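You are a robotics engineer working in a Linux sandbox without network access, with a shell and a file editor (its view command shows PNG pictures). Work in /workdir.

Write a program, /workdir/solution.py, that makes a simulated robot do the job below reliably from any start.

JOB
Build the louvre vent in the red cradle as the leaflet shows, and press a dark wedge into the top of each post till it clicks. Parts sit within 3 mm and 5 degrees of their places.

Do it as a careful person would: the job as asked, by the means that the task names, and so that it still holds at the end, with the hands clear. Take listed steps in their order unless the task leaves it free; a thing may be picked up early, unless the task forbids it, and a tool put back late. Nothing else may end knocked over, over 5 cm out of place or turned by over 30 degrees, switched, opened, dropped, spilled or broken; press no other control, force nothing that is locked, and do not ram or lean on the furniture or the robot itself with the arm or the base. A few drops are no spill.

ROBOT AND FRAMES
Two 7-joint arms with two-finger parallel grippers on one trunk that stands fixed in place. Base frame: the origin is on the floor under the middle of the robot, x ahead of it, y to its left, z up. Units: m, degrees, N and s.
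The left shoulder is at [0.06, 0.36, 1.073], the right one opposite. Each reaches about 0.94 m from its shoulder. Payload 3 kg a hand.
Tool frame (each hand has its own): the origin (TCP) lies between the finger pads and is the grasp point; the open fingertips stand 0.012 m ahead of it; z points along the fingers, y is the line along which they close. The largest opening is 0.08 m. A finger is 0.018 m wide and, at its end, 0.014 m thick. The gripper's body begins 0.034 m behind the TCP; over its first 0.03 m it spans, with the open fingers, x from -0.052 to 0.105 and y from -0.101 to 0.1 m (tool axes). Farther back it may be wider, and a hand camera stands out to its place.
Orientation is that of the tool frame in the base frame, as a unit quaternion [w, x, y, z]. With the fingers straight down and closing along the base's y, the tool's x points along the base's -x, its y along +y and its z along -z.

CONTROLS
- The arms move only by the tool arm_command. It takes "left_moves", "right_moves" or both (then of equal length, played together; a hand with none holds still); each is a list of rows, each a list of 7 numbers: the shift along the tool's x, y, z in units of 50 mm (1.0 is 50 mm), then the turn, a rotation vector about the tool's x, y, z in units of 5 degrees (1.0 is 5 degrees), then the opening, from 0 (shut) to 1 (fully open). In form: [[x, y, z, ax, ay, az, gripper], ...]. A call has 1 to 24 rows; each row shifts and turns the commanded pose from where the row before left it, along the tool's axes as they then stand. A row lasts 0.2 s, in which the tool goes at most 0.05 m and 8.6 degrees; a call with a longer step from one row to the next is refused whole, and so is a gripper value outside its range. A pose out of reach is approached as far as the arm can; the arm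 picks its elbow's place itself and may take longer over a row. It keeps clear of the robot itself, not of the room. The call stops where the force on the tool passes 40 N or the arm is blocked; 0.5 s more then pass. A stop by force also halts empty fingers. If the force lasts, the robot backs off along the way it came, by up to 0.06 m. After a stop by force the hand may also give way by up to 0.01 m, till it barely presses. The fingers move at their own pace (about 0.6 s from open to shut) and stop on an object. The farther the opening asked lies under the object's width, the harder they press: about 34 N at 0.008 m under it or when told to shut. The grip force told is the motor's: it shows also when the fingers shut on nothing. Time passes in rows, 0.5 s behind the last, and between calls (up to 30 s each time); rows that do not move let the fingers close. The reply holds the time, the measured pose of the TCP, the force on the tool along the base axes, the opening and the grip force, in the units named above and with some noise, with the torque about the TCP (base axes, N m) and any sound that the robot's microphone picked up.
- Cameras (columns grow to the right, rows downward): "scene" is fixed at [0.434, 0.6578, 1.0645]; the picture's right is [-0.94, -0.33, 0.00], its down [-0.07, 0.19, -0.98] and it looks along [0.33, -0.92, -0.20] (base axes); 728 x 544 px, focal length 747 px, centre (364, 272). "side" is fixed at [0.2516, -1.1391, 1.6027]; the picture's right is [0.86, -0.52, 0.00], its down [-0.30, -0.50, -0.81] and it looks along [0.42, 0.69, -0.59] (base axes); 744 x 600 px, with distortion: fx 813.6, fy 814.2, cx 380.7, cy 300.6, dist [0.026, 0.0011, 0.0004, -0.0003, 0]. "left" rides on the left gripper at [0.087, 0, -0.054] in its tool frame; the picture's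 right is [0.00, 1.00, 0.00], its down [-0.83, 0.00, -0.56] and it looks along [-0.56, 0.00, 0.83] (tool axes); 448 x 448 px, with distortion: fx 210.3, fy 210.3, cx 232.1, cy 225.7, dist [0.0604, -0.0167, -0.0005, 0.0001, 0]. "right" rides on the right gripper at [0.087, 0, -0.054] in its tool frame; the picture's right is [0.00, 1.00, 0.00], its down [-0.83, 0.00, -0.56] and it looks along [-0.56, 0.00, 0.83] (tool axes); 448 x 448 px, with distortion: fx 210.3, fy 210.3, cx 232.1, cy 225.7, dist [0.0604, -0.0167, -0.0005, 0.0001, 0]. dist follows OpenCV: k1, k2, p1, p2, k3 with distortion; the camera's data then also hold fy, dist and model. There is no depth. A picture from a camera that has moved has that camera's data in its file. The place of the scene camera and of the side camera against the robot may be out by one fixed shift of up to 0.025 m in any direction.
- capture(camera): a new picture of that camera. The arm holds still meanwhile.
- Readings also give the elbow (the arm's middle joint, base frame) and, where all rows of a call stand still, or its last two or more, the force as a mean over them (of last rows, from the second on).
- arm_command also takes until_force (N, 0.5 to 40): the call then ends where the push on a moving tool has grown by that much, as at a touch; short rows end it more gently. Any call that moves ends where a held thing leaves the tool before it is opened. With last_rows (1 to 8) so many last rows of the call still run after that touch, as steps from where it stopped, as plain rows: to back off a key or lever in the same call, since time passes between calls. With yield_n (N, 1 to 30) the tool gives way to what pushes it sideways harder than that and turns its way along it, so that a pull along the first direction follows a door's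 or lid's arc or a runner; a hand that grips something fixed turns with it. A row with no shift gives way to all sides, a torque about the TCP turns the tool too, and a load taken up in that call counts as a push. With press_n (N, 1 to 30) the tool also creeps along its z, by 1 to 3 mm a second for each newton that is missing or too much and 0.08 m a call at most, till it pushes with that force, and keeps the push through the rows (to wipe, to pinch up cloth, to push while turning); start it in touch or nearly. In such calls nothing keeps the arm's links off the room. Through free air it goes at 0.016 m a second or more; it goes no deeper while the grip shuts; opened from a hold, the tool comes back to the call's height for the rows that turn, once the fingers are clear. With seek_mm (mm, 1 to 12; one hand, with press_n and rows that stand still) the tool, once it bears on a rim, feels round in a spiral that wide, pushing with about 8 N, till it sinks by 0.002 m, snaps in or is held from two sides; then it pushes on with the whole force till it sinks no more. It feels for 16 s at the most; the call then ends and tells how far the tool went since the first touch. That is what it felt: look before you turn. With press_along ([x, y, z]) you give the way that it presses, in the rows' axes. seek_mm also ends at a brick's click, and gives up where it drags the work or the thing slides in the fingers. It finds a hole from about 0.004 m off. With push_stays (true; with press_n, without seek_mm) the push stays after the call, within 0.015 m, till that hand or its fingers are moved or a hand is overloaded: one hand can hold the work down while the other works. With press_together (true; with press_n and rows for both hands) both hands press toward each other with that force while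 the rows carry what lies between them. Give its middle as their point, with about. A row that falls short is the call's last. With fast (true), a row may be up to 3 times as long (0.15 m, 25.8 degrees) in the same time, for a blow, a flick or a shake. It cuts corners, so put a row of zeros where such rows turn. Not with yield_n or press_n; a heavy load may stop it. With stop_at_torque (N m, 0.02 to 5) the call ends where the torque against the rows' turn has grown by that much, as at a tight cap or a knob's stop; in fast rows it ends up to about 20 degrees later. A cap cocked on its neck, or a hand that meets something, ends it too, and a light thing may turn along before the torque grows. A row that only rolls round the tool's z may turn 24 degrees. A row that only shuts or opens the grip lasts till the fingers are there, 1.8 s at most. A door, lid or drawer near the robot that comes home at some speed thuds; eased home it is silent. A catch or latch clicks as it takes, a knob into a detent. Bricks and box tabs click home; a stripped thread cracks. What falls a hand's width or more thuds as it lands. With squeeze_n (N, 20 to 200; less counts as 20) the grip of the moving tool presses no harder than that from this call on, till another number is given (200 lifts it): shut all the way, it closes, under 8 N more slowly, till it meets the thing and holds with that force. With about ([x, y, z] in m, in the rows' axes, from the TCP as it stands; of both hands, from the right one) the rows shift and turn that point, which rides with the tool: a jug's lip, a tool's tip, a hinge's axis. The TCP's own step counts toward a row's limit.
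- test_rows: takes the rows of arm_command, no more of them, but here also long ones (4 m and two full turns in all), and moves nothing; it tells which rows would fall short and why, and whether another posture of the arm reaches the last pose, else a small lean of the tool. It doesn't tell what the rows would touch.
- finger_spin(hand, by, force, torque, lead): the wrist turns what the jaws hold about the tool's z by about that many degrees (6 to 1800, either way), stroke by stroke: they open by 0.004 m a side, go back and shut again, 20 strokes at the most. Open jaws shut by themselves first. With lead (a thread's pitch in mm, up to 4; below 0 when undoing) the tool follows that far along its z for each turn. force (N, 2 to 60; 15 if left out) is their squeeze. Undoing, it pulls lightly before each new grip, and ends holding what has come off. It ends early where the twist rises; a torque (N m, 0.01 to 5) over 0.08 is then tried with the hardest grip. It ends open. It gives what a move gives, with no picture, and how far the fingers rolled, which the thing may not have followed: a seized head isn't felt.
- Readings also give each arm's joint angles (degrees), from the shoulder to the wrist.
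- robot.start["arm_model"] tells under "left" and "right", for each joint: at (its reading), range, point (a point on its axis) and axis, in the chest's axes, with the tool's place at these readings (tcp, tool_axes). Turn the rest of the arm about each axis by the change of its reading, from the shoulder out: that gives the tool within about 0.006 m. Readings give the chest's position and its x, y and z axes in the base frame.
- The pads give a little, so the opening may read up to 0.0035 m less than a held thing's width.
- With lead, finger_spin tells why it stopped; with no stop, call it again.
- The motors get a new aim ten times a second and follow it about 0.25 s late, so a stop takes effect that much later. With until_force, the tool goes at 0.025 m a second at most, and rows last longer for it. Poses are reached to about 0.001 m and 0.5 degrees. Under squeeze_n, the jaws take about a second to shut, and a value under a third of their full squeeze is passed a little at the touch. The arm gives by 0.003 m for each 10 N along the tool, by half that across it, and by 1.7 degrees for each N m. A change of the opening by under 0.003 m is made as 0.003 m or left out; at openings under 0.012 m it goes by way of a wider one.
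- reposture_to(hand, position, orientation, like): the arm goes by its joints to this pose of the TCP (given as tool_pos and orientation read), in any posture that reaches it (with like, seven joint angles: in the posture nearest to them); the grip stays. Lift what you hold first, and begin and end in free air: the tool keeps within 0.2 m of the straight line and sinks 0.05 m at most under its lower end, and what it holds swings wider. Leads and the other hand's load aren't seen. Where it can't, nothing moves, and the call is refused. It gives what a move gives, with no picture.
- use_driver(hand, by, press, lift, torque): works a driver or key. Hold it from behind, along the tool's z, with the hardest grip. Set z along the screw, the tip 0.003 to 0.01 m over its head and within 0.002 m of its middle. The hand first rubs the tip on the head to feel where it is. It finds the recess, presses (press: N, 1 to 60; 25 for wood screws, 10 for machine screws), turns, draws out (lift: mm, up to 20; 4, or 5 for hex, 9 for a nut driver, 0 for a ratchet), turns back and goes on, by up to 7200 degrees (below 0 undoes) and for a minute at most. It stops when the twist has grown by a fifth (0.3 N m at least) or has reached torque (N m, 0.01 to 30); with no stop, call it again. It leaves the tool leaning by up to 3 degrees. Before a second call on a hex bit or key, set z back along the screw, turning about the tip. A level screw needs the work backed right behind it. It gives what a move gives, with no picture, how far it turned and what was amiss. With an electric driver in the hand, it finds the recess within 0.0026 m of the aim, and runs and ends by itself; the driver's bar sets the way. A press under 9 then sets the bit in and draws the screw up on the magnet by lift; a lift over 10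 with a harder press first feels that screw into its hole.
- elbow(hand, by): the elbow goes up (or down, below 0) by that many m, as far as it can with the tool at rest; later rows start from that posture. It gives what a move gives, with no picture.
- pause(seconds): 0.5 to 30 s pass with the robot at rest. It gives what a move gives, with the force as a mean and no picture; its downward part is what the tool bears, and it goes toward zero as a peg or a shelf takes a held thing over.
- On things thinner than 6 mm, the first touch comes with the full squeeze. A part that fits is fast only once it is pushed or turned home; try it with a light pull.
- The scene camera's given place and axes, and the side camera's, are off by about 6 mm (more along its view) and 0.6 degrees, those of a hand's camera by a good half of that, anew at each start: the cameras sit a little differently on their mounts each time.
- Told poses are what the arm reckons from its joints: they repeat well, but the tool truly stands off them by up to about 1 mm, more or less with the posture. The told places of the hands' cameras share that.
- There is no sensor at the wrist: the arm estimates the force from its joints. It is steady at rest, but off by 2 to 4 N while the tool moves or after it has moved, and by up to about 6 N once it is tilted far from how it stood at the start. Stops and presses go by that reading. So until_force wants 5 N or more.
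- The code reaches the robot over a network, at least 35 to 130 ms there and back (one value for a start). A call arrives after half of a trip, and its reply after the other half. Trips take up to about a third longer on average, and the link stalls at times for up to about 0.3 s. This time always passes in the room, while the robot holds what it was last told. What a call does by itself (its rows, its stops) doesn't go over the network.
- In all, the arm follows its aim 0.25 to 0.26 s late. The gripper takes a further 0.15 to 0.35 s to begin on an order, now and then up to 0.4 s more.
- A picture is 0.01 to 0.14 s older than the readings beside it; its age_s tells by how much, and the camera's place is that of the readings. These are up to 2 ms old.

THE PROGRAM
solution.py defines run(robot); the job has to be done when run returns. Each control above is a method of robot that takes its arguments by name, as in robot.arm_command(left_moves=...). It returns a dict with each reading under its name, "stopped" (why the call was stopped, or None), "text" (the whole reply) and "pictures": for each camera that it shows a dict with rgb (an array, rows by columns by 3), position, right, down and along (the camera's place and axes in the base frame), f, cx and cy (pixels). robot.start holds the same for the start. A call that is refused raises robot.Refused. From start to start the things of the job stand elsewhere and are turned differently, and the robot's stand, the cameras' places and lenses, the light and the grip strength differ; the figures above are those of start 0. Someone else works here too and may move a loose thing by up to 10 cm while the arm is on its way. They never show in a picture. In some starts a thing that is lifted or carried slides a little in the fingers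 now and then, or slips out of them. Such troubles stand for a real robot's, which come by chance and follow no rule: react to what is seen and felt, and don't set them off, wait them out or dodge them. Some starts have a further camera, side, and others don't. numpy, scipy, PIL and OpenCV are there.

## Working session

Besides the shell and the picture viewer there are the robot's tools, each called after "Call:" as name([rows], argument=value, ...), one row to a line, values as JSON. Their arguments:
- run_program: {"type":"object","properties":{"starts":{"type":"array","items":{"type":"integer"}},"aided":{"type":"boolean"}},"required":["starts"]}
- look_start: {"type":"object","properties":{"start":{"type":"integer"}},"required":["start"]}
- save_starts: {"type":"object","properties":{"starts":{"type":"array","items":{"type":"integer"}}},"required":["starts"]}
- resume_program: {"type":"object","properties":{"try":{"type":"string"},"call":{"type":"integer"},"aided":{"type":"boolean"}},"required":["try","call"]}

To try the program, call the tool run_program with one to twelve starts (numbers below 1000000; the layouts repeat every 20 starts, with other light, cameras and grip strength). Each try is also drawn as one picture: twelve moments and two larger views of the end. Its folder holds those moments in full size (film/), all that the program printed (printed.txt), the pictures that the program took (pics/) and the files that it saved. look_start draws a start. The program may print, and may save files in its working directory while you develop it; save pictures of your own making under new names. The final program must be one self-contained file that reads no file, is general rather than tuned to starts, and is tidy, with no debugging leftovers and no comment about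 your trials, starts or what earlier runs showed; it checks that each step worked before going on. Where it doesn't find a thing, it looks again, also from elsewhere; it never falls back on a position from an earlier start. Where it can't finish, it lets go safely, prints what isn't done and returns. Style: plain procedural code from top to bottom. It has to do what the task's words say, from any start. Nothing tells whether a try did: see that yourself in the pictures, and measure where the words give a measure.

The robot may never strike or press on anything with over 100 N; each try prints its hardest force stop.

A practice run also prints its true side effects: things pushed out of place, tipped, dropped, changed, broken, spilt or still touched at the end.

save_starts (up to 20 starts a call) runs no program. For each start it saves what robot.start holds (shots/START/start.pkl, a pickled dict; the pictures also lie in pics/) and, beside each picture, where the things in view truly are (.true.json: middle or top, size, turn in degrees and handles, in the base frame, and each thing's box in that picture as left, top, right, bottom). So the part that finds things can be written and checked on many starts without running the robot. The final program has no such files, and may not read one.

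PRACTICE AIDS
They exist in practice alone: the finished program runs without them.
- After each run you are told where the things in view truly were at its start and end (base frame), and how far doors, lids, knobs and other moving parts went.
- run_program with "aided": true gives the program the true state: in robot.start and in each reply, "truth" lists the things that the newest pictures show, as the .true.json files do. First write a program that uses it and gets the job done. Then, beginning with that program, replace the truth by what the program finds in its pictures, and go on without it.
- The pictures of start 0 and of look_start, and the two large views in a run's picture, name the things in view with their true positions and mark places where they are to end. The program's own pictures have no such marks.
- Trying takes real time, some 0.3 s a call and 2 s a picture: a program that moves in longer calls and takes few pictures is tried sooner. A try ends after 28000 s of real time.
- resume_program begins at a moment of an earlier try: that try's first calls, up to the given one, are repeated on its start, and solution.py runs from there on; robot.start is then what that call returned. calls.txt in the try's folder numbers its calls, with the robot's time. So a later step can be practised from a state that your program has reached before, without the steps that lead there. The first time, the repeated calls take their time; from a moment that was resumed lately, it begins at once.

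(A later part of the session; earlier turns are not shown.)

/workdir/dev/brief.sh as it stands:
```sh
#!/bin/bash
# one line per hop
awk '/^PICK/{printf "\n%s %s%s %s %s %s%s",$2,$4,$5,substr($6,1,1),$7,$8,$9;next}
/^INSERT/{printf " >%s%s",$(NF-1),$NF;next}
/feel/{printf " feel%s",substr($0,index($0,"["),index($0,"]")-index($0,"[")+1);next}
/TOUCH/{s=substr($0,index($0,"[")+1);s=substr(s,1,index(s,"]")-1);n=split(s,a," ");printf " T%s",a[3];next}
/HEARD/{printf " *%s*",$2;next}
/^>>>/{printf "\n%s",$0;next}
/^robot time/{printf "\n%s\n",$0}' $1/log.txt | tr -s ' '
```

Call:
run_program(starts=[38,58,43,45,65,48,49,63], aided=true)

```text
start 38: the program ran to its end; ended at 623 s after 291 calls; force stops 0; side effects: none; picture: runs/017_start38/film.png
truly, at the start (base frame, m): red vent cradle middle [0.837, -0.168, 0.755], turned -49.0 degrees; dark bottom rail middle [0.8, -0.462, 0.762], turned -9.0 degrees; light top rail middle [0.84, -0.585, 0.759], turned 151.0 degrees; pale slat middle [0.81, 0.213, 0.804], turned -45.0 degrees; pale slat middle [0.81, 0.169, 0.804], turned -45.0 degrees; pale slat middle [0.81, 0.125, 0.804], turned -45.0 degrees; pale slat middle [0.81, 0.081, 0.804], turned -45.0 degrees; pale slat middle [0.81, 0.037, 0.804], turned -45.0 degrees; tenoned post middle [0.734, 0.349, 0.764], turned -89.0 degrees; tenoned post middle [0.73, 0.035, 0.812], turned -90.0 degrees; dark wedge middle [0.73, 0.15, 0.773], turned -90.0 degrees; dark wedge middle [0.73, 0.1, 0.773], turned -90.0 degrees; slat rack middle [0.77, 0.125, 0.754], turned -90.0 degrees; orange work shirt middle [0.773, 0.48, 0.75], its own corners (two of the hem, then the upper outer ends) [[0.931, 0.525, 0.749], [0.931, 0.433, 0.75], [0.828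, 0.38, 0.75], [0.828, 0.58, 0.75]], the middle of its top edge [0.956, 0.48, 0.742], 29% lying open
truly, at the end (base frame, m): red vent cradle middle [0.837, -0.168, 0.755], turned -49.0 degrees; dark bottom rail middle [0.837, -0.168, 0.773], turned -49.0 degrees; light top rail middle [0.837, -0.168, 0.876], turned 131.0 degrees; pale slat middle [0.859, -0.194, 0.825], turned -4.0 degrees; pale slat middle [0.815, -0.143, 0.825], turned -4.0 degrees; pale slat middle [0.793, -0.117, 0.825], turned -4.0 degrees; pale slat middle [0.837, -0.168, 0.825], turned -4.0 degrees; pale slat middle [0.882, -0.22, 0.825], turned -4.0 degrees; tenoned post middle [0.911, -0.254, 0.829], turned -49.0 degrees; tenoned post middle [0.764, -0.083, 0.829], turned 131.0 degrees; dark wedge middle [0.911, -0.254, 0.892], turned 131.0 degrees; dark wedge middle [0.764, -0.083, 0.892], turned -49.0 degrees
truly, parts that move: brown spares carton left bottom flap turns from 90 (shut) to 0 (open) degrees: 0 at the start, 0 to 0 on the way, 0 at the end
The vent is built.

start 58: the program ran to its end; ended at 607 s after 293 calls; force stops 0; side effects: none; picture: runs/017_start58/film.png
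truly, at the start (base frame, m): red vent cradle middle [0.837, -0.168, 0.755], turned -49.0 degrees; dark bottom rail middle [0.8, -0.462, 0.762], turned -9.0 degrees; light top rail middle [0.84, -0.585, 0.759], turned 151.0 degrees; pale slat middle [0.81, 0.213, 0.804], turned -45.0 degrees; pale slat middle [0.81, 0.169, 0.804], turned -45.0 degrees; pale slat middle [0.81, 0.125, 0.804], turned -45.0 degrees; pale slat middle [0.81, 0.081, 0.804], turned -45.0 degrees; pale slat middle [0.81, 0.037, 0.804], turned -45.0 degrees; tenoned post middle [0.734, 0.349, 0.764], turned -89.0 degrees; tenoned post middle [0.73, 0.035, 0.812], turned -90.0 degrees; dark wedge middle [0.73, 0.15, 0.773], turned -90.0 degrees; dark wedge middle [0.73, 0.1, 0.773], turned -90.0 degrees; slat rack middle [0.77, 0.125, 0.754], turned -90.0 degrees; orange work shirt middle [0.773, 0.48, 0.75], its own corners (two of the hem, then the upper outer ends) [[0.931, 0.525, 0.749], [0.931, 0.433, 0.75], [0.828, 0.38, 0.75], [0.828, 0.58, 0.75]], the middle of its top edge [0.956, 0.48, 0.742], 29% lying open; vent rail board middle [0.794, -0.503, 0.744], turned -99.0 degrees
truly, at the end (base frame, m): red vent cradle middle [0.837, -0.168, 0.755], turned -49.0 degrees; dark bottom rail middle [0.837, -0.168, 0.773], turned -49.0 degrees; light top rail middle [0.837, -0.168, 0.876], turned 131.0 degrees; pale slat middle [0.859, -0.194, 0.825], turned -4.0 degrees; pale slat middle [0.815, -0.142, 0.825], turned -4.0 degrees; pale slat middle [0.793, -0.116, 0.825], turned -5.0 degrees; pale slat middle [0.837, -0.168, 0.825], turned -4.0 degrees; pale slat middle [0.881, -0.22, 0.825], turned -4.0 degrees; tenoned post middle [0.911, -0.254, 0.829], turned -49.0 degrees;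 tenoned post middle [0.764, -0.082, 0.829], turned 131.0 degrees; dark wedge middle [0.911, -0.254, 0.892], turned 131.0 degrees; dark wedge middle [0.764, -0.082, 0.892], turned -49.0 degrees
truly, parts that move: brown spares carton left bottom flap turns from 90 (shut) to 0 (open) degrees: 0 at the start, 0 to 0 on the way, 0 at the end
The vent is built.

start 43: the program ran to its end; ended at 562 s after 284 calls; force stops 0; side effects: none; picture: runs/017_start43/film.png
truly, at the start (base frame, m): red vent cradle middle [0.789, -0.163, 0.755], turned -28.0 degrees; dark bottom rail middle [0.814, -0.498, 0.762], turned -8.0 degrees; light top rail middle [0.802, -0.581, 0.759], turned -8.0 degrees; pale slat middle [0.81, 0.213, 0.804], turned -45.0 degrees; pale slat middle [0.81, 0.169, 0.804], turned -45.0 degrees; pale slat middle [0.81, 0.125, 0.804], turned -45.0 degrees; pale slat middle [0.81, 0.081, 0.804], turned -45.0 degrees; pale slat middle [0.81, 0.037, 0.804], turned -45.0 degrees; tenoned post middle [0.826, 0.33, 0.762], turned -92.0 degrees; tenoned post middle [0.73, 0.035, 0.812], turned -90.0 degrees; dark wedge middle [0.73, 0.15, 0.773], turned -90.0 degrees; dark wedge middle [0.73, 0.1, 0.773], turned -90.0 degrees; slat rack middle [0.77, 0.125, 0.754], turned -90.0 degrees
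truly, at the end (base frame, m): red vent cradle middle [0.789, -0.163, 0.755], turned -28.0 degrees; dark bottom rail middle [0.789, -0.163, 0.773], turned -28.0 degrees; light top rail middle [0.789, -0.163, 0.876], turned -28.0 degrees; pale slat middle [0.789, -0.163, 0.825], turned 17.0 degrees; pale slat middle [0.849, -0.195, 0.825], turned -163.0 degrees; pale slat middle [0.759, -0.147, 0.825], turned 17.0 degrees; pale slat middle [0.729, -0.131, 0.825], turned 17.0 degrees; pale slat middle [0.819, -0.179, 0.825], turned -163.0 degrees; tenoned post middle [0.889, -0.216, 0.829], turned 152.0 degrees; tenoned post middle [0.689, -0.11, 0.829], turned -28.0 degrees; dark wedge middle [0.689, -0.11, 0.892], turned -28.0 degrees; dark wedge middle [0.889, -0.216, 0.892], turned 152.0 degrees
the slat has slipped out of the fingers
the post has slipped out of the fingers
The vent is built.

start 45: the program ran to its end; ended at 863 s after 418 calls; force stops 0; side effects: none; picture: runs/017_start45/film.png
truly, at the start (base frame, m): red vent cradle middle [0.808, -0.195, 0.755], turned -157.0 degrees; dark bottom rail middle [0.825, -0.395, 0.762], turned 7.0 degrees; light top rail middle [0.782, -0.486, 0.759], turned 7.0 degrees; pale slat middle [0.845, 0.256, 0.804], turned -54.0 degrees; pale slat middle [0.838, 0.213, 0.804], turned -54.0 degrees; pale slat middle [0.83, 0.169, 0.804], turned -54.0 degrees; pale slat middle [0.823, 0.126, 0.804], turned -54.0 degrees; pale slat middle [0.816, 0.082, 0.804], turned -54.0 degrees; tenoned post middle [0.766, 0.271, 0.812], turned -99.0 degrees; tenoned post middle [0.699, -0.009, 0.753], turned 132.0 degrees; dark wedge middle [0.756, 0.207, 0.773], turned -99.0 degrees; dark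 wedge middle [0.747, 0.158, 0.773], turned -99.0 degrees; vent rail board middle [0.777, -0.444, 0.744], turned -83.0 degrees; slat rack middle [0.791, 0.176, 0.754], turned -99.0 degrees
truly, at the end (base frame, m): red vent cradle middle [0.808, -0.195, 0.755], turned -157.0 degrees; dark bottom rail middle [0.808, -0.196, 0.773], turned 23.0 degrees; light top rail middle [0.808, -0.196, 0.876], turned 23.0 degrees; pale slat middle [0.839, -0.182, 0.825], turned -112.0 degrees; pale slat middle [0.87, -0.169, 0.825], turned -112.0 degrees; pale slat middle [0.777, -0.209, 0.825], turned -112.0 degrees; pale slat middle [0.808, -0.196, 0.825], turned -112.0 degrees; pale slat middle [0.745, -0.223, 0.825], turned -112.0 degrees; tenoned post middle [0.704, -0.241, 0.829], turned 23.0 degrees; tenoned post middle [0.912, -0.151, 0.829], turned 23.0 degrees; dark wedge middle [0.704, -0.241, 0.892], turned 24.0 degrees; dark wedge middle [0.912, -0.151, 0.892], turned 23.0 degrees
no arm can bring the wedge to its seat
The vent is built.

start 65: the program ran to its end; ended at 704 s after 334 calls; force stops 0; side effects: none; picture: runs/017_start65/film.png
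truly, at the start (base frame, m): red vent cradle middle [0.808, -0.195, 0.755], turned -156.0 degrees; dark bottom rail middle [0.826, -0.395, 0.762], turned 7.0 degrees; light top rail middle [0.782, -0.486, 0.759], turned 7.0 degrees; pale slat middle [0.845, 0.256, 0.804], turned -54.0 degrees; pale slat middle [0.838, 0.213, 0.804], turned -54.0 degrees; pale slat middle [0.83, 0.169, 0.804], turned -54.0 degrees; pale slat middle [0.823, 0.126, 0.804], turned -54.0 degrees; pale slat middle [0.816, 0.083, 0.804], turned -54.0 degrees; tenoned post middle [0.766, 0.271, 0.812], turned -99.0 degrees; tenoned post middle [0.699, -0.009, 0.753], turned 132.0 degrees; dark wedge middle [0.756, 0.207, 0.773], turned -99.0 degrees; dark wedge middle [0.747, 0.158, 0.773], turned -99.0 degrees; slat rack middle [0.791, 0.176, 0.754], turned -99.0 degrees; vent rail board middle [0.777, -0.444, 0.744], turned -83.0 degrees
truly, at the end (base frame, m): red vent cradle middle [0.808, -0.195, 0.755], turned -157.0 degrees; dark bottom rail middle [0.808, -0.195, 0.773], turned 23.0 degrees; light top rail middle [0.808, -0.195, 0.876], turned 24.0 degrees; pale slat middle [0.839, -0.182, 0.825], turned -112.0 degrees; pale slat middle [0.87, -0.168, 0.825], turned -112.0 degrees; pale slat middle [0.777, -0.209, 0.825], turned -112.0 degrees; pale slat middle [0.808, -0.195, 0.825], turned -112.0 degrees; pale slat middle [0.745, -0.222, 0.825], turned -112.0 degrees; tenoned post middle [0.704, -0.24, 0.829], turned 23.0 degrees; tenoned post middle [0.911, -0.15, 0.829], turned 24.0 degrees; dark wedge middle [0.704, -0.24, 0.892], turned -157.0 degrees; dark wedge middle [0.911, -0.15, 0.892], turned 23.0 degrees
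The vent is built.

start 48: the program ran to its end; ended at 490 s after 254 calls; force stops 0; side effects: none; picture: runs/017_start48/film.png
truly, at the start (base frame, m): red vent cradle middle [0.758, -0.16, 0.755], turned 71.0 degrees; dark bottom rail middle [0.836, -0.406, 0.762], turned 173.0 degrees; light top rail middle [0.882, -0.54, 0.758], turned -2.0 degrees; pale slat middle [0.814, 0.257, 0.804], turned -45.0 degrees; pale slat middle [0.814, 0.213, 0.804], turned -45.0 degrees; pale slat middle [0.813, 0.169, 0.804], turned -45.0 degrees; pale slat middle [0.813, 0.125, 0.804], turned -45.0 degrees; pale slat middle [0.813, 0.081, 0.804], turned -45.0 degrees; tenoned post middle [0.631, 0.137, 0.753], turned -179.0 degrees; tenoned post middle [0.733, 0.079, 0.812], turned -90.0 degrees; dark wedge middle [0.733, 0.194, 0.773], turned -90.0 degrees; dark wedge middle [0.733, 0.144, 0.773], turned -90.0 degrees; slat rack middle [0.773, 0.169, 0.754], turned -90.0 degrees; orange work shirt middle [0.773, 0.53, 0.751], its own corners (two of the hem, then the upper outer ends) [[0.931, 0.575, 0.748], [0.931, 0.483, 0.75], [0.828, 0.43, 0.75], [0.828, 0.63, 0.75]], the middle of its top edge [0.956, 0.53, 0.742], 29% lying open
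truly, at the end (base frame, m): red vent cradle middle [0.758, -0.16, 0.755], turned 71.0 degrees; dark bottom rail middle [0.758, -0.16, 0.773], turned -109.0 degrees; light top rail middle [0.758, -0.16, 0.876], turned 71.0 degrees; pale slat middle [0.736, -0.225, 0.825], turned -64.0 degrees; pale slat middle [0.747, -0.193, 0.825], turned -64.0 degrees; pale slat middle [0.758, -0.16, 0.825], turned -64.0 degrees; pale slat middle [0.781, -0.096, 0.825], turned -64.0 degrees; pale slat middle [0.769, -0.128, 0.825], turned -64.0 degrees; tenoned post middle [0.796, -0.054, 0.829], turned 71.0 degrees; tenoned post middle [0.721, -0.267, 0.829], turned -109.0 degrees; dark wedge middle [0.721, -0.267, 0.892], turned -109.0 degrees; dark wedge middle [0.796, -0.054, 0.892], turned -109.0 degrees
the post has slipped out of the fingers
The vent is built.

start 49: the program ran to its end; ended at 558 s after 233 calls; force stops 0; side effects: none; picture: runs/017_start49/film.png
truly, at the start (base frame, m): red vent cradle middle [0.717, -0.081, 0.755], turned -85.0 degrees; dark bottom rail middle [0.76, -0.319, 0.76], turned 16.0 degrees; light top rail middle [0.727, -0.464, 0.759], turned -20.0 degrees; pale slat middle [0.774, 0.311, 0.804], turned -47.0 degrees; pale slat middle [0.772, 0.267, 0.804], turned -47.0 degrees; pale slat middle [0.771, 0.223, 0.804], turned -47.0 degrees; pale slat middle [0.769, 0.179, 0.804], turned -47.0 degrees; pale slat middle [0.767, 0.135, 0.804], turned -47.0 degrees; tenoned post middle [0.694, 0.316, 0.812], turned -92.0 degrees; tenoned post middle [0.687, 0.136, 0.812], turned -92.0 degrees; dark wedge middle [0.692, 0.251, 0.773], turned -92.0 degrees; dark wedge middle [0.69, 0.201, 0.773], turned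 -92.0 degrees; vent rail board middle [0.724, -0.413, 0.744], turned -87.0 degrees; slat rack middle [0.731, 0.224, 0.754], turned -92.0 degrees; orange work shirt middle [0.723, 0.58, 0.751], its own corners (two of the hem, then the upper outer ends) [[0.88, 0.626, 0.748], [0.88, 0.534, 0.75], [0.778, 0.48, 0.75], [0.778, 0.681, 0.75]], the middle of its top edge [0.906, 0.58, 0.742], 29% lying open
truly, at the end (base frame, m): red vent cradle middle [0.717, -0.081, 0.755], turned -85.0 degrees; dark bottom rail middle [0.717, -0.081, 0.773], turned 95.0 degrees; light top rail middle [0.727, -0.464, 0.759], turned -20.0 degrees; pale slat middle [0.723, -0.149, 0.825], turned -40.0 degrees; pale slat middle [0.717, -0.081, 0.825], turned 140.0 degrees; pale slat middle [0.714, -0.047, 0.825], turned -40.0 degrees; pale slat middle [0.72, -0.115, 0.825], turned -40.0 degrees; pale slat middle [0.823, -0.079, 0.743], turned -173.0 degrees; tenoned post middle [0.693, 0.317, 0.812], turned -92.0 degrees; tenoned post middle [0.686, 0.137, 0.812], turned -92.0 degrees; dark wedge middle [0.69, 0.252, 0.773], turned -92.0 degrees; dark wedge middle [0.688, 0.202, 0.773], turned -92.0 degrees; vent rail board middle [0.724, -0.413, 0.744], turned -87.0 degrees; orange work shirt middle [0.723, 0.58, 0.751], its own corners (two of the hem, then the upper outer ends) [[0.88, 0.626, 0.748], [0.88, 0.534, 0.75], [0.778, 0.48, 0.75], [0.778, 0.681, 0.75]], the middle of its top edge [0.906, 0.58, 0.742], 29% lying open
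truly, parts that move: brown spares carton right bottom flap turns from 90 (shut) to 0 (open) degrees: -0 at the start, -0 to -0 on the way, -0 at the end
the bottom rail has slipped out of the fingers
the slat has slipped out of the fingers
no arm can bring the slat to its seat
no arm can bring the slat to its seat
no arm can bring the slat to its seat
no arm can bring the slat to its seat
no arm can bring the slat to its seat
no arm can bring the slat to its seat
no arm can bring the slat to its seat
no arm can bring the slat to its seat
no arm can bring the slat to its seat
no arm can bring the slat to its seat
Not done, because the slat does not come to sit: slat on bottom rail, post on bottom rail, top rail on bottom rail, wedge on top rail

start 63: the program ran to its end; ended at 613 s after 299 calls; force stops 0; side effects: none; picture: runs/017_start63/film.png
truly, at the start (base frame, m): red vent cradle middle [0.789, -0.163, 0.755], turned -28.0 degrees; dark bottom rail middle [0.813, -0.499, 0.762], turned -8.0 degrees; light top rail middle [0.802, -0.582, 0.759], turned -8.0 degrees; pale slat middle [0.81, 0.213, 0.804], turned -45.0 degrees; pale slat middle [0.81, 0.169, 0.804], turned -45.0 degrees; pale slat middle [0.81, 0.125, 0.804], turned -45.0 degrees; pale slat middle [0.81, 0.081, 0.804], turned -45.0 degrees; pale slat middle [0.81, 0.037, 0.804], turned -45.0 degrees; tenoned post middle [0.826, 0.329, 0.762], turned -92.0 degrees; tenoned post middle [0.73, 0.035, 0.812], turned -90.0 degrees; dark wedge middle [0.73, 0.15, 0.773], turned -90.0 degrees; dark wedge middle [0.73, 0.1, 0.773], turned -90.0 degrees; slat rack middle [0.77, 0.125, 0.754], turned -90.0 degrees; orange work shirt middle [0.773, 0.481, 0.75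], its own corners (two of the hem, then the upper outer ends) [[0.93, 0.525, 0.749], [0.931, 0.436, 0.749], [0.829, 0.382, 0.749], [0.828, 0.58, 0.75]], the middle of its top edge [0.956, 0.481, 0.742], 29% lying open
truly, at the end (base frame, m): red vent cradle middle [0.789, -0.163, 0.755], turned -28.0 degrees; dark bottom rail middle [0.789, -0.163, 0.773], turned -28.0 degrees; light top rail middle [0.789, -0.163, 0.876], turned -28.0 degrees; pale slat middle [0.849, -0.195, 0.825], turned -163.0 degrees; pale slat middle [0.789, -0.163, 0.825], turned 17.0 degrees; pale slat middle [0.759, -0.147, 0.825], turned -163.0 degrees; pale slat middle [0.729, -0.131, 0.825], turned -163.0 degrees; pale slat middle [0.819, -0.179, 0.825], turned -163.0 degrees; tenoned post middle [0.889, -0.217, 0.829], turned -28.0 degrees; tenoned post middle [0.689, -0.11, 0.829], turned -28.0 degrees; dark wedge middle [0.689, -0.11, 0.892], turned -28.0 degrees; dark wedge middle [0.889, -0.217, 0.892], turned 152.0 degrees
the slat has slipped out of the fingers
the slat has slipped out of the fingers
The vent is built.
```

```bash
cd /workdir && dev/brief.sh runs/017_start49 | cut -c1-170 | uniq -c | head -14; dev/brief.sh runs/017_start45 | grep -A1 wedge | cut -c1-170;  for r in runs/0{08,09,10,11,14,16,17}_start*; do [ -f $r/log.txt ] && awk -v r=${r: -11} '/TESTDROP/{skip=1} /^PICK/{p=$0; if(w&&!skip){print r,w,"->",$4,$5,$7,$9,substr($0,index($0,"["),22)} ; if(w)skip=0; w=""} /^>>> .*slipped/{split(p,a," ");w=a[4]" "a[7]" "substr(p,index(p,"["),22)} /^>>> no arm/{if(w){print r,w,"-> NONE";w=""}}' $r/log.txt; done | cut -c1-140
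```

```text
      1 
      1 13 bottomrail r w44 lean0 >('cradle',0)
      1 >>> the bottom rail has slipped out of the fingers
      1 40 bottomrail r w44 lean15
      1 44 bottomrail r w44 lean0 >('cradle',0) T4.3
      1 61 slat1 l w6 lean-20 >rail',0) T16.2 feel[ -0.5 -1.2 -13. ]
      1 78 slat5 r w40 lean-28 >rail',1) *thud*
      1 >>> the slat has slipped out of the fingers
      1 93 slat4 l w40 lean0 >rail',4) T15.3 feel[ -1.4 -0.2 -13.6]
      1 109 slat4 r w40 lean0 >rail',1) T18. feel[ 0. 1.5 -13.6]
      1 127 slat2 l w40 lean-20 >rail',2) T4.4
      1 144 slat3 l w40 lean0 >rail',3) T2.7
     10 >>> no arm can bring the slat to its seat
      1 >>> Not done, because the slat does not come to sit: slat on bottom rail, post on bottom rail, top rail on bottom rail, wedge on top rail
262 wedge2 r w20 lean52 >rail',1) >('rack',1) >rail',1)
284 wedge2 r w20 lean28 >rail',0) >rail',1)
301 wedge2 r w20 lean28 >rail',0) *snap* T16.1
315 wedge1 l w20 lean0 >('rack',1)
333 wedge1 r w20 lean52 >rail',1) >('rack',1) T16.5
>>> no arm can bring the wedge to its seat
378 wedge1 l w20 lean-75
381 wedge1 l w20 lean-90
385 wedge1 l w20 lean-75 T5.6
398 wedge1 r w20 lean-20 >rail',1) T10.8 T11.8 *snap* T17.4
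>>> The vent is built.
010_start36 top w44 [0.7091 -0.6041 0.7477 -> top rail w44 0 [0.7075 -0.5923 0.7497
011_start20 slat w40 [0.7894 0.0226 0.7479| -> slat 4 w40 -12 [0.7896 0.0232 0.7482|
011_start20 slat w40 [0.7930 -0.0209 0.7482 -> NONE
011_start24 wedge w20 [0.6773 0.1537 0.7559| -> wedge 2 w20 -90 [0.5259 -0.4599 0.7438
011_start26 post w22 [0.6984 0.1287 0.7512| -> post 2 w22 28 [0.6986 0.1268 0.7516|
011_start35 slat w40 [0.7214 -0.0488 0.7677 -> slat 1 w40 0 [0.7244 -0.0477 0.7686
014_start20 slat w40 [0.7895 0.0234 0.7474| -> slat 4 w40 -12 [0.7891 0.0234 0.7480|
014_start35 slat w40 [0.8127 0.1805 0.7480| -> slat 4 w40 0 [0.8113 0.1807 0.7475|
014_start39 slat w40 [0.7609 0.0707 0.7480| -> slat 4 w40 12 [0.7608 0.0694 0.7475|
014_start39 wedge w20 [0.6830 0.1427 0.7560| -> wedge 1 w20 -90 [0.7026 0.0732 0.7707|
014_start39 wedge w20 [0.7026 0.0732 0.7707| -> wedge 1 w20 -90 [0.7034 0.0757 0.7700|
016_start58 slat w40 [0.8113 0.0378 0.7475| -> slat 5 w40 -20 [0.8101 0.0380 0.7480|
017_start43 slat w40 [0.8097 0.1246 0.7484| -> slat 3 w40 0 [0.8088 0.1254 0.7467|
017_start43 post w44 [0.8233 0.2712 0.7482| -> post 1 w44 -90 [0.8092 0.2812 0.7478|
017_start48 post w44 [0.6918 0.1366 0.7519| -> post 1 w44 -90 [0.6865 0.1394 0.7521|
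017_start49 bottom w44 [0.7585 -0.3198 0.7467 -> bottom rail w44 15 [0.7249 -0.0803 0.7703
017_start49 slat w40 [0.7676 0.1337 0.7482| -> slat 4 w40 0 [0.7700 0.1791 0.7467|
017_start63 slat w40 [0.8098 0.1682 0.7502| -> slat 2 w40 -20 [0.8104 0.1676 0.7494|
017_start63 slat w40 [0.8104 0.1676 0.7494| -> slat 1 w40 -20 [0.8103 0.2117 0.7484|
```

```bash
cd /workdir && wc -l src/* && cat src/1_shapes.py
```

```text
  289 src/1_shapes.py
  331 src/2_vision.py
  192 src/3_plan.py
  166 src/4_move.py
  193 src/5_track.py
  305 src/6_job.py
 1476 total
"""Build the louvre vent in the red cradle and wedge its posts.

Things are found by fitting their edges to pictures from the hand cameras. Each part is
carried from seat to seat, by way of a free seat or the other hand where one grip won't do.
Poses are 4 x 4 matrices, lengths are in metres and angles in degrees.
"""
import itertools

import cv2
import numpy as np
from numpy.linalg import inv, norm
from scipy.spatial.transform import Rotation


class Trouble(Exception):
    """A step did not work."""


# ---------------------------------------------------------------- geometry

def frame(shift=(0, 0, 0), turn=(0, 0, 0)):
    """Pose (or poses) from a shift and a rotation vector."""
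    shift, turn = np.broadcast_arrays(np.asarray(shift, float), np.asarray(turn, float))
    pose = np.zeros(shift.shape[:-1] + (4, 4))
    pose[..., :3, :3] = Rotation.from_rotvec(np.radians(turn)).as_matrix()
    pose[..., :3, 3] = shift
    pose[..., 3, 3] = 1
    return pose


def at(x=0, y=0, z=0, yaw=0):
    return frame((x, y, z), (0, 0, yaw))


def turn_of(pose):
    return np.degrees(Rotation.from_matrix(pose[..., :3, :3]).as_rotvec())


def moved(pose, points):
    return points @ pose[:3, :3].T + pose[:3, 3]


def unit(vectors):
    return vectors / (norm(vectors, axis=-1, keepdims=True) + 1e-12)


def dot(a, b):
    return (a * b).sum(-1, keepdims=True)


def aimed(point, direction):
    """A pose at the point with its z along the direction."""
    pose = frame(point)
    pose[:3, :3] = Rotation.align_vectors([direction], [(0, 0, 1)])[0].as_matrix()
    return pose


def block(length, width, bottom, top, x=0, y=0):
    """A block is the matrix that maps the cube from -1 to 1 onto it."""
    return at(x, y, (bottom + top) / 2) @ np.diag([length / 2, width / 2, (top - bottom) / 2, 1])


def heights(blocks):
    """Lowest and highest z of each block."""
    half = abs(blocks[..., 2, :3]).sum(-1)
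    return blocks[..., 2, 3] - half, blocks[..., 2, 3] + half


def clearance(bodies, obstacles):
    """Least gap between each body (a set of blocks) and the obstacles; below 0 they overlap."""
    least = np.full(len(bodies), 0.05)
    own, other = bodies[:, :, None], obstacles[None, None]
    spans = abs(own[..., :3, :3]).sum(-1) + abs(other[..., :3, :3]).sum(-1)
    body, i, j = np.nonzero((abs(own[..., :3, 3] - other[..., :3, 3]) < spans + 0.05).all(-1))
    a, b = bodies[body, i], obstacles[j]
    sides = np.concatenate([a[:, :3, :3], b[:, :3, :3]], 2)
    edges = unit(sides.transpose(0, 2, 1))
    crossed = np.cross(edges[:, :3, None], edges[:, None, 3:]).reshape(-1, 9, 3)
    axes = unit(np.concatenate([edges, crossed + 1e-6], 1))
    apart = abs(axes @ (a - b)[:, :3, 3:])[..., 0] - abs(axes @ sides).sum(-1)
    np.minimum.at(least, body, apart.max(1))
    return least


def hidden(eye, points, blocks):
    """Which points lie behind a block, seen from the eye."""
    size = norm(blocks[:, :3, :3], axis=1)
    axes = blocks[:, :3, :3] / size[:, None]
    start = (eye - blocks[:, None, :3, 3]) @ axes
    ray = (points - eye) @ axes + 1e-12
    a, b = (-size[:, None] + 0.0003 - start) / ray, (size[:, None] - 0.0003 - start) / ray
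    enter, leave = np.minimum(a, b).max(2), np.maximum(a, b).min(2)
    return ((enter < leave) & (enter < 1) & (leave > 0)).any(0)


# ---------------------------------------------------------------- the things of the job
# Each shape has its origin in the middle of its foot, with x along a rail.

CORNERS = np.array([[1, 1], [-1, 1], [-1, -1], [1, -1]]) / 2


def ring(length, width, z, pose=np.eye(4)):
    corners = moved(pose, np.c_[CORNERS * (length, width), [z] * 4])
    return [(corners[i], corners[i - 1]) for i in range(4)]


def uprights(length, width, bottom, top):
    return [((x, y, bottom), (x, y, top)) for x, y in CORNERS * (length, width)]


def cage(length, width, bottom, top):
    return ring(length, width, bottom) + ring(length, width, top) + uprights(length, width, bottom, top)


def marks_of(edges):
    """Closely spaced marks on the edges, and the run of edge that each stands for."""
    marks, runs = [], []
    for a, b in np.array(edges, float):
        count = max(1, round(norm(b - a) / 0.002))
        marks += [a + (b - a) * (i + 0.5) / count for i in range(count)]
        runs += [(b - a) / count] * count
    return np.array(marks), np.array(runs)


def shape(edges, blocks, colours):
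    """Marks on the edges, blocks for the bulk, and coloured spots on the blocks' faces."""
    marks, runs = marks_of(edges)
    spots, tints = [], []
    for body, colour in zip(blocks, colours):
        cells = np.clip(norm(body[:3, :3], axis=0) // 0.0025, 1, 6)
        for axis, side in itertools.product(range(3), (-1, 1)):
            grid = [[side] if k == axis else (np.arange(n) * 2 + 1) / n - 1 for k, n in enumerate(cells)]
            face = moved(body, np.array(list(itertools.product(*grid))))
            spots += list(face)
            tints += [list(COLOURS).index(colour)] * len(face)
    return {'marks': marks, 'runs': runs, 'blocks': np.array(blocks), 'spots': np.array(spots), 'tints': np.array(tints)}


# Log red/green, log blue/green and log brightness, each less that of the bench's green; then their spreads.
COLOURS = {
    'red': ((1.00, 0.10, -0.20), (0.16, 0.07, 0.40)),
    'white': ((0.24, 0.12, 0.25), (0.06, 0.05, 0.40)),
    'grey': ((0.20, 0.16, -0.30), (0.05, 0.04, 0.40)),
    'walnut': ((0.51, -0.03, -0.80), (0.08, 0.06, 0.33)),
    'brown': ((0.52, -0.05, -0.70), (0.08, 0.08, 0.62)),
    'beech': ((0.50, -0.05, -0.10), (0.06, 0.05, 0.38)),
    'pale': ((0.38, -0.08, -0.10), (0.05, 0.05, 0.40)),
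}

SLOTS = [at(0.034 * i, yaw=45) for i in range(-2, 3)]
MORTISES = [at(-0.113), at(0.113)]
RACK_SLOTS = [at(0.044 * i, 0.04, yaw=45) for i in range(-2, 3)]
RACK_MORTISES = [at(-0.09, -0.04), at(0.09, -0.04)]
RACK_NOTCHES = [at(-0.025, -0.04), at(0.025, -0.04)]
LEAN = frame(turn=(-27, 0, 0))


def holes(length, width, z, poses):
    return [edge for pose in poses for edge in ring(length, width, z, pose)]


SHAPES = {
    'cradle': shape(
        cage(0.31, 0.12, 0, 0.02) + ring(0.308, 0.084, 0.03) + ring(0.308, 0.084, 0.02)[1::2] + ring(0.272, 0.045, 0.02),
        [block(0.31, 0.12, 0, 0.02)] + [block(0.308, 0.0185, 0.02, 0.0295, y=y) for y in (-0.0327, 0.0327)]
        + [block(0.017, 0.047, 0.02, 0.0295, x=x) for x in (-0.1455, 0.1455)],
        ['white'] + ['red'] * 4),
    'rack': shape(
        ring(0.236, 0.136, 0.029) + uprights(0.236, 0.136, 0.009, 0.029) + ring(0.24, 0.14, 0)
        + holes(0.0412, 0.007, 0.0285, RACK_SLOTS) + holes(0.0148, 0.0227, 0.0285, RACK_MORTISES)
        + holes(0.0052, 0.021, 0.0285, RACK_NOTCHES),
        [block(0.236, 0.136, 0, 0.0285)], ['grey']),
    'bottom rail': shape(
        cage(0.27, 0.044, 0, 0.026) + holes(0.04, 0.0061, 0.0247, SLOTS) + holes(0.0144, 0.0218, 0.0247, MORTISES),
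        [block(0.27, 0.044, 0, 0.0247)], ['walnut']),
    'top rail': shape(
        cage(0.27, 0.044, 0, 0.02) + holes(0.0406, 0.0066, 0.02, SLOTS) + holes(0.0144, 0.0224, 0.02, MORTISES),
        [block(0.27, 0.044, 0, 0.02)], ['beech']),
    'slat': shape(cage(0.04, 0.006, 0.0004, 0.1096), [block(0.04, 0.006, 0, 0.11)], ['pale']),
    'post': shape(
        cage(0.026, 0.044, 0.017, 0.097) + ring(0.0132, 0.0212, 0.0004) + uprights(0.014, 0.022, 0, 0.017)
        + ring(0.0132, 0.0212, 0.1206)[::2] + uprights(0.014, 0.022, 0.097, 0.121)
        + uprights(0.0044, 0.022, 0.107, 0.121),
        [block(0.026, 0.044, 0.017, 0.097), block(0.014, 0.022, 0, 0.12)], ['beech', 'beech']),
    'wedge': shape(
        ring(0.0066, 0.02, 0.032) + ring(0.0024, 0.02, 0)
        + [((x * 0.0024, y * 0.02, 0), (x * 0.0066, y * 0.02, 0.032)) for x, y in CORNERS],
        [block(0.0026, 0.02, 0, 0.016), block(0.0046, 0.02, 0.016, 0.032)], ['brown', 'brown']),
    'leaflet': shape(
        np.delete(ring(0.42, 0.18, 0, LEAN @ at(z=0.09) @ frame(turn=(90, 0, 0))), 1, 0),
        [LEAN @ block(0.42, 0.002, 0, 0.18, y=0.001), LEAN @ block(0.42, 0.002, 0.18, 0.297, y=0.001)], ['white']),
}

# For a holder and a kind of part: the seats, and how deep the part goes in.
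SEATS = {
    ('cradle', 'bottom rail'): ([at(z=0.02)], 0.010),
    ('bottom rail', 'slat'): ([at(z=0.010) @ hole for hole in SLOTS], 0.016),
    ('bottom rail', 'post'): ([at(z=0.009) @ hole for hole in MORTISES], 0.017),
    ('bottom rail', 'top rail'): ([at(z=0.106)], 0.024),
    ('top rail', 'wedge'): ([at(z=0.010) @ hole for hole in MORTISES], 0.014),
    ('rack', 'slat'): ([at(z=0.009) @ hole for hole in RACK_SLOTS], 0.020),
    ('rack', 'post'): ([at(z=0.012) @ hole for hole in RACK_MORTISES], 0.017),
    ('rack', 'wedge'): ([at(z=0.017) @ hole for hole in RACK_NOTCHES], 0.012),
}

# The ways in which a small part can lie loose or lean; all else stands as it is drawn.
RESTS = {'post': [(0, 90, 0), (90, 0, 0), (0, 0, 0), (0, 55, 0), (55, 0, 0), (0, 20, 0), (20, 0, 0)],
         'slat': [(90, 0, 0), (0, 90, 0), (65, 0, 0), (40, 0, 0), (15, 0, 0), (0, 55, 0), (0, 20, 0),
                  (87.75, -23.5, 23.5), (80.9, -46.7, 46.7)],
         'wedge': [(0, 86.3, 0), (0, 0, 0), (0, 180, 0), (90, 0, 0), (0, 45, 0)]}
END_OVER_END = {part: frame((0, 0, length), (0, 180, 0)) for part, length in (('slat', 0.11), ('post', 0.114), ('wedge', 0.032))}
LEVELS = (0, 0, 0.02, 0.0295, 0.0295, 0.046, 0.146)  # heights over the bench on which a loose part can come to rest
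FIXTURES = ('cradle', 'rack', 'leaflet')  # these stand level on the bench

# Both fingers in the tool frame, for each opening in millimetres, and the rest of the hand.
FINGER = np.array([block(0.018, 0.014, -0.0065, 0.012, y=0.007), block(0.022, 0.022, -0.036, -0.023, y=0.015),
                   frame((0, 0.0175, -0.0145), (32, 0, 0)) @ block(0.02, 0.008, -0.012, 0.012)])
FINGERS = [np.concatenate([at(yaw=yaw) @ at(y=opening / 2000) @ FINGER for yaw in (0, 180)]) for opening in range(84)]
HAND_BLOCKS = np.array([
    block(0.05, 0.206, -0.06, -0.035), block(0.064, 0.206, -0.13, -0.06),
    block(0.028, 0.06, -0.10, -0.06, x=-0.042), block(0.12, 0.12, -0.27, -0.12),
    block(0.05, 0.02, -0.11, -0.06, x=0.055), block(0.048, 0.04, -0.088, -0.042, x=0.094)])
WRIST = block(0.17, 0.17, -0.27, -0.108)  # with all that stands out from it

# The outlines of the black pads as a hand's camera sees them, with the fingers fully open.
PAD_EDGES = np.array([
    ((9.4, 41.0, 9.2), (9.4, 48.3, 9.2)), ((9.4, 48.8, -4.0), (9.4, 48.8, 8.2)), ((9.4, 53.6, -4.0), (9.4, 53.6, 8.2)),
    ((8.4, 48.8, -5.0), (-8.6, 48.5, -5.0)), ((-9.6, 41.5, -5.0), (-9.6, 48.3, -5.0))]) / 1000


# ---------------------------------------------------------------- where things are

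where = {}  # name: (holder or None, pose in the holder's frame); the hands are holders too
hands = {}  # name: its last readings and its camera's calibration
bench = {'top': 0.74, 'doubt': 0.003}
lost = set()  # things that have to be looked for
end_for_end = {}  # stray posts and wedges: the evidence so far that their top is where it is thought to be
setbacks = []  # (hand, tool pose) where a grip or an insertion failed
sounds = []  # all that the microphone has heard
clicked = set()  # wedges that were pressed home


def kind(name):
    return name.rstrip(' 12345')


def pose_of(name):
    holder, pose = where[name]
    return pose if holder is None else pose_of(holder) @ pose


def root_of(name):
    holder = where[name][0]
    return name if holder is None else root_of(holder)


def family(name):
    """The thing and all that it holds."""
    return [name] + [member for other in where if where[other][0] == name for member in family(other)]


def known(but=()):
    return [name for name in where if name not in but and root_of(name) not in lost]


def put(name, holder, pose):
    where[name] = holder, pose if holder is None else inv(pose_of(holder)) @ pose


def middle_of(name):
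    """The thing's own axes, set in the middle of its bulk."""
    return pose_of(name) @ frame(SHAPES[kind(name)]['marks'].mean(0))


def blocks_of(names):
    blocks = [pose_of(name) @ SHAPES[kind(name)]['blocks'] for name in names if name not in hands]
    return np.concatenate(blocks + [np.zeros((0, 4, 4))])


def fixed_things(but=()):
    return [name for name in known(but) if root_of(name) not in hands]


def obstacles(but=()):
    return np.concatenate([blocks_of(fixed_things(but)), [block(1.2, 2.4, 0, bench['top'], x=1.1)]])


def hand_blocks(hand):
    return pose_of(hand) @ np.concatenate([FINGERS[max(0, round(hands[hand]['opening'] * 1000))], HAND_BLOCKS])
```

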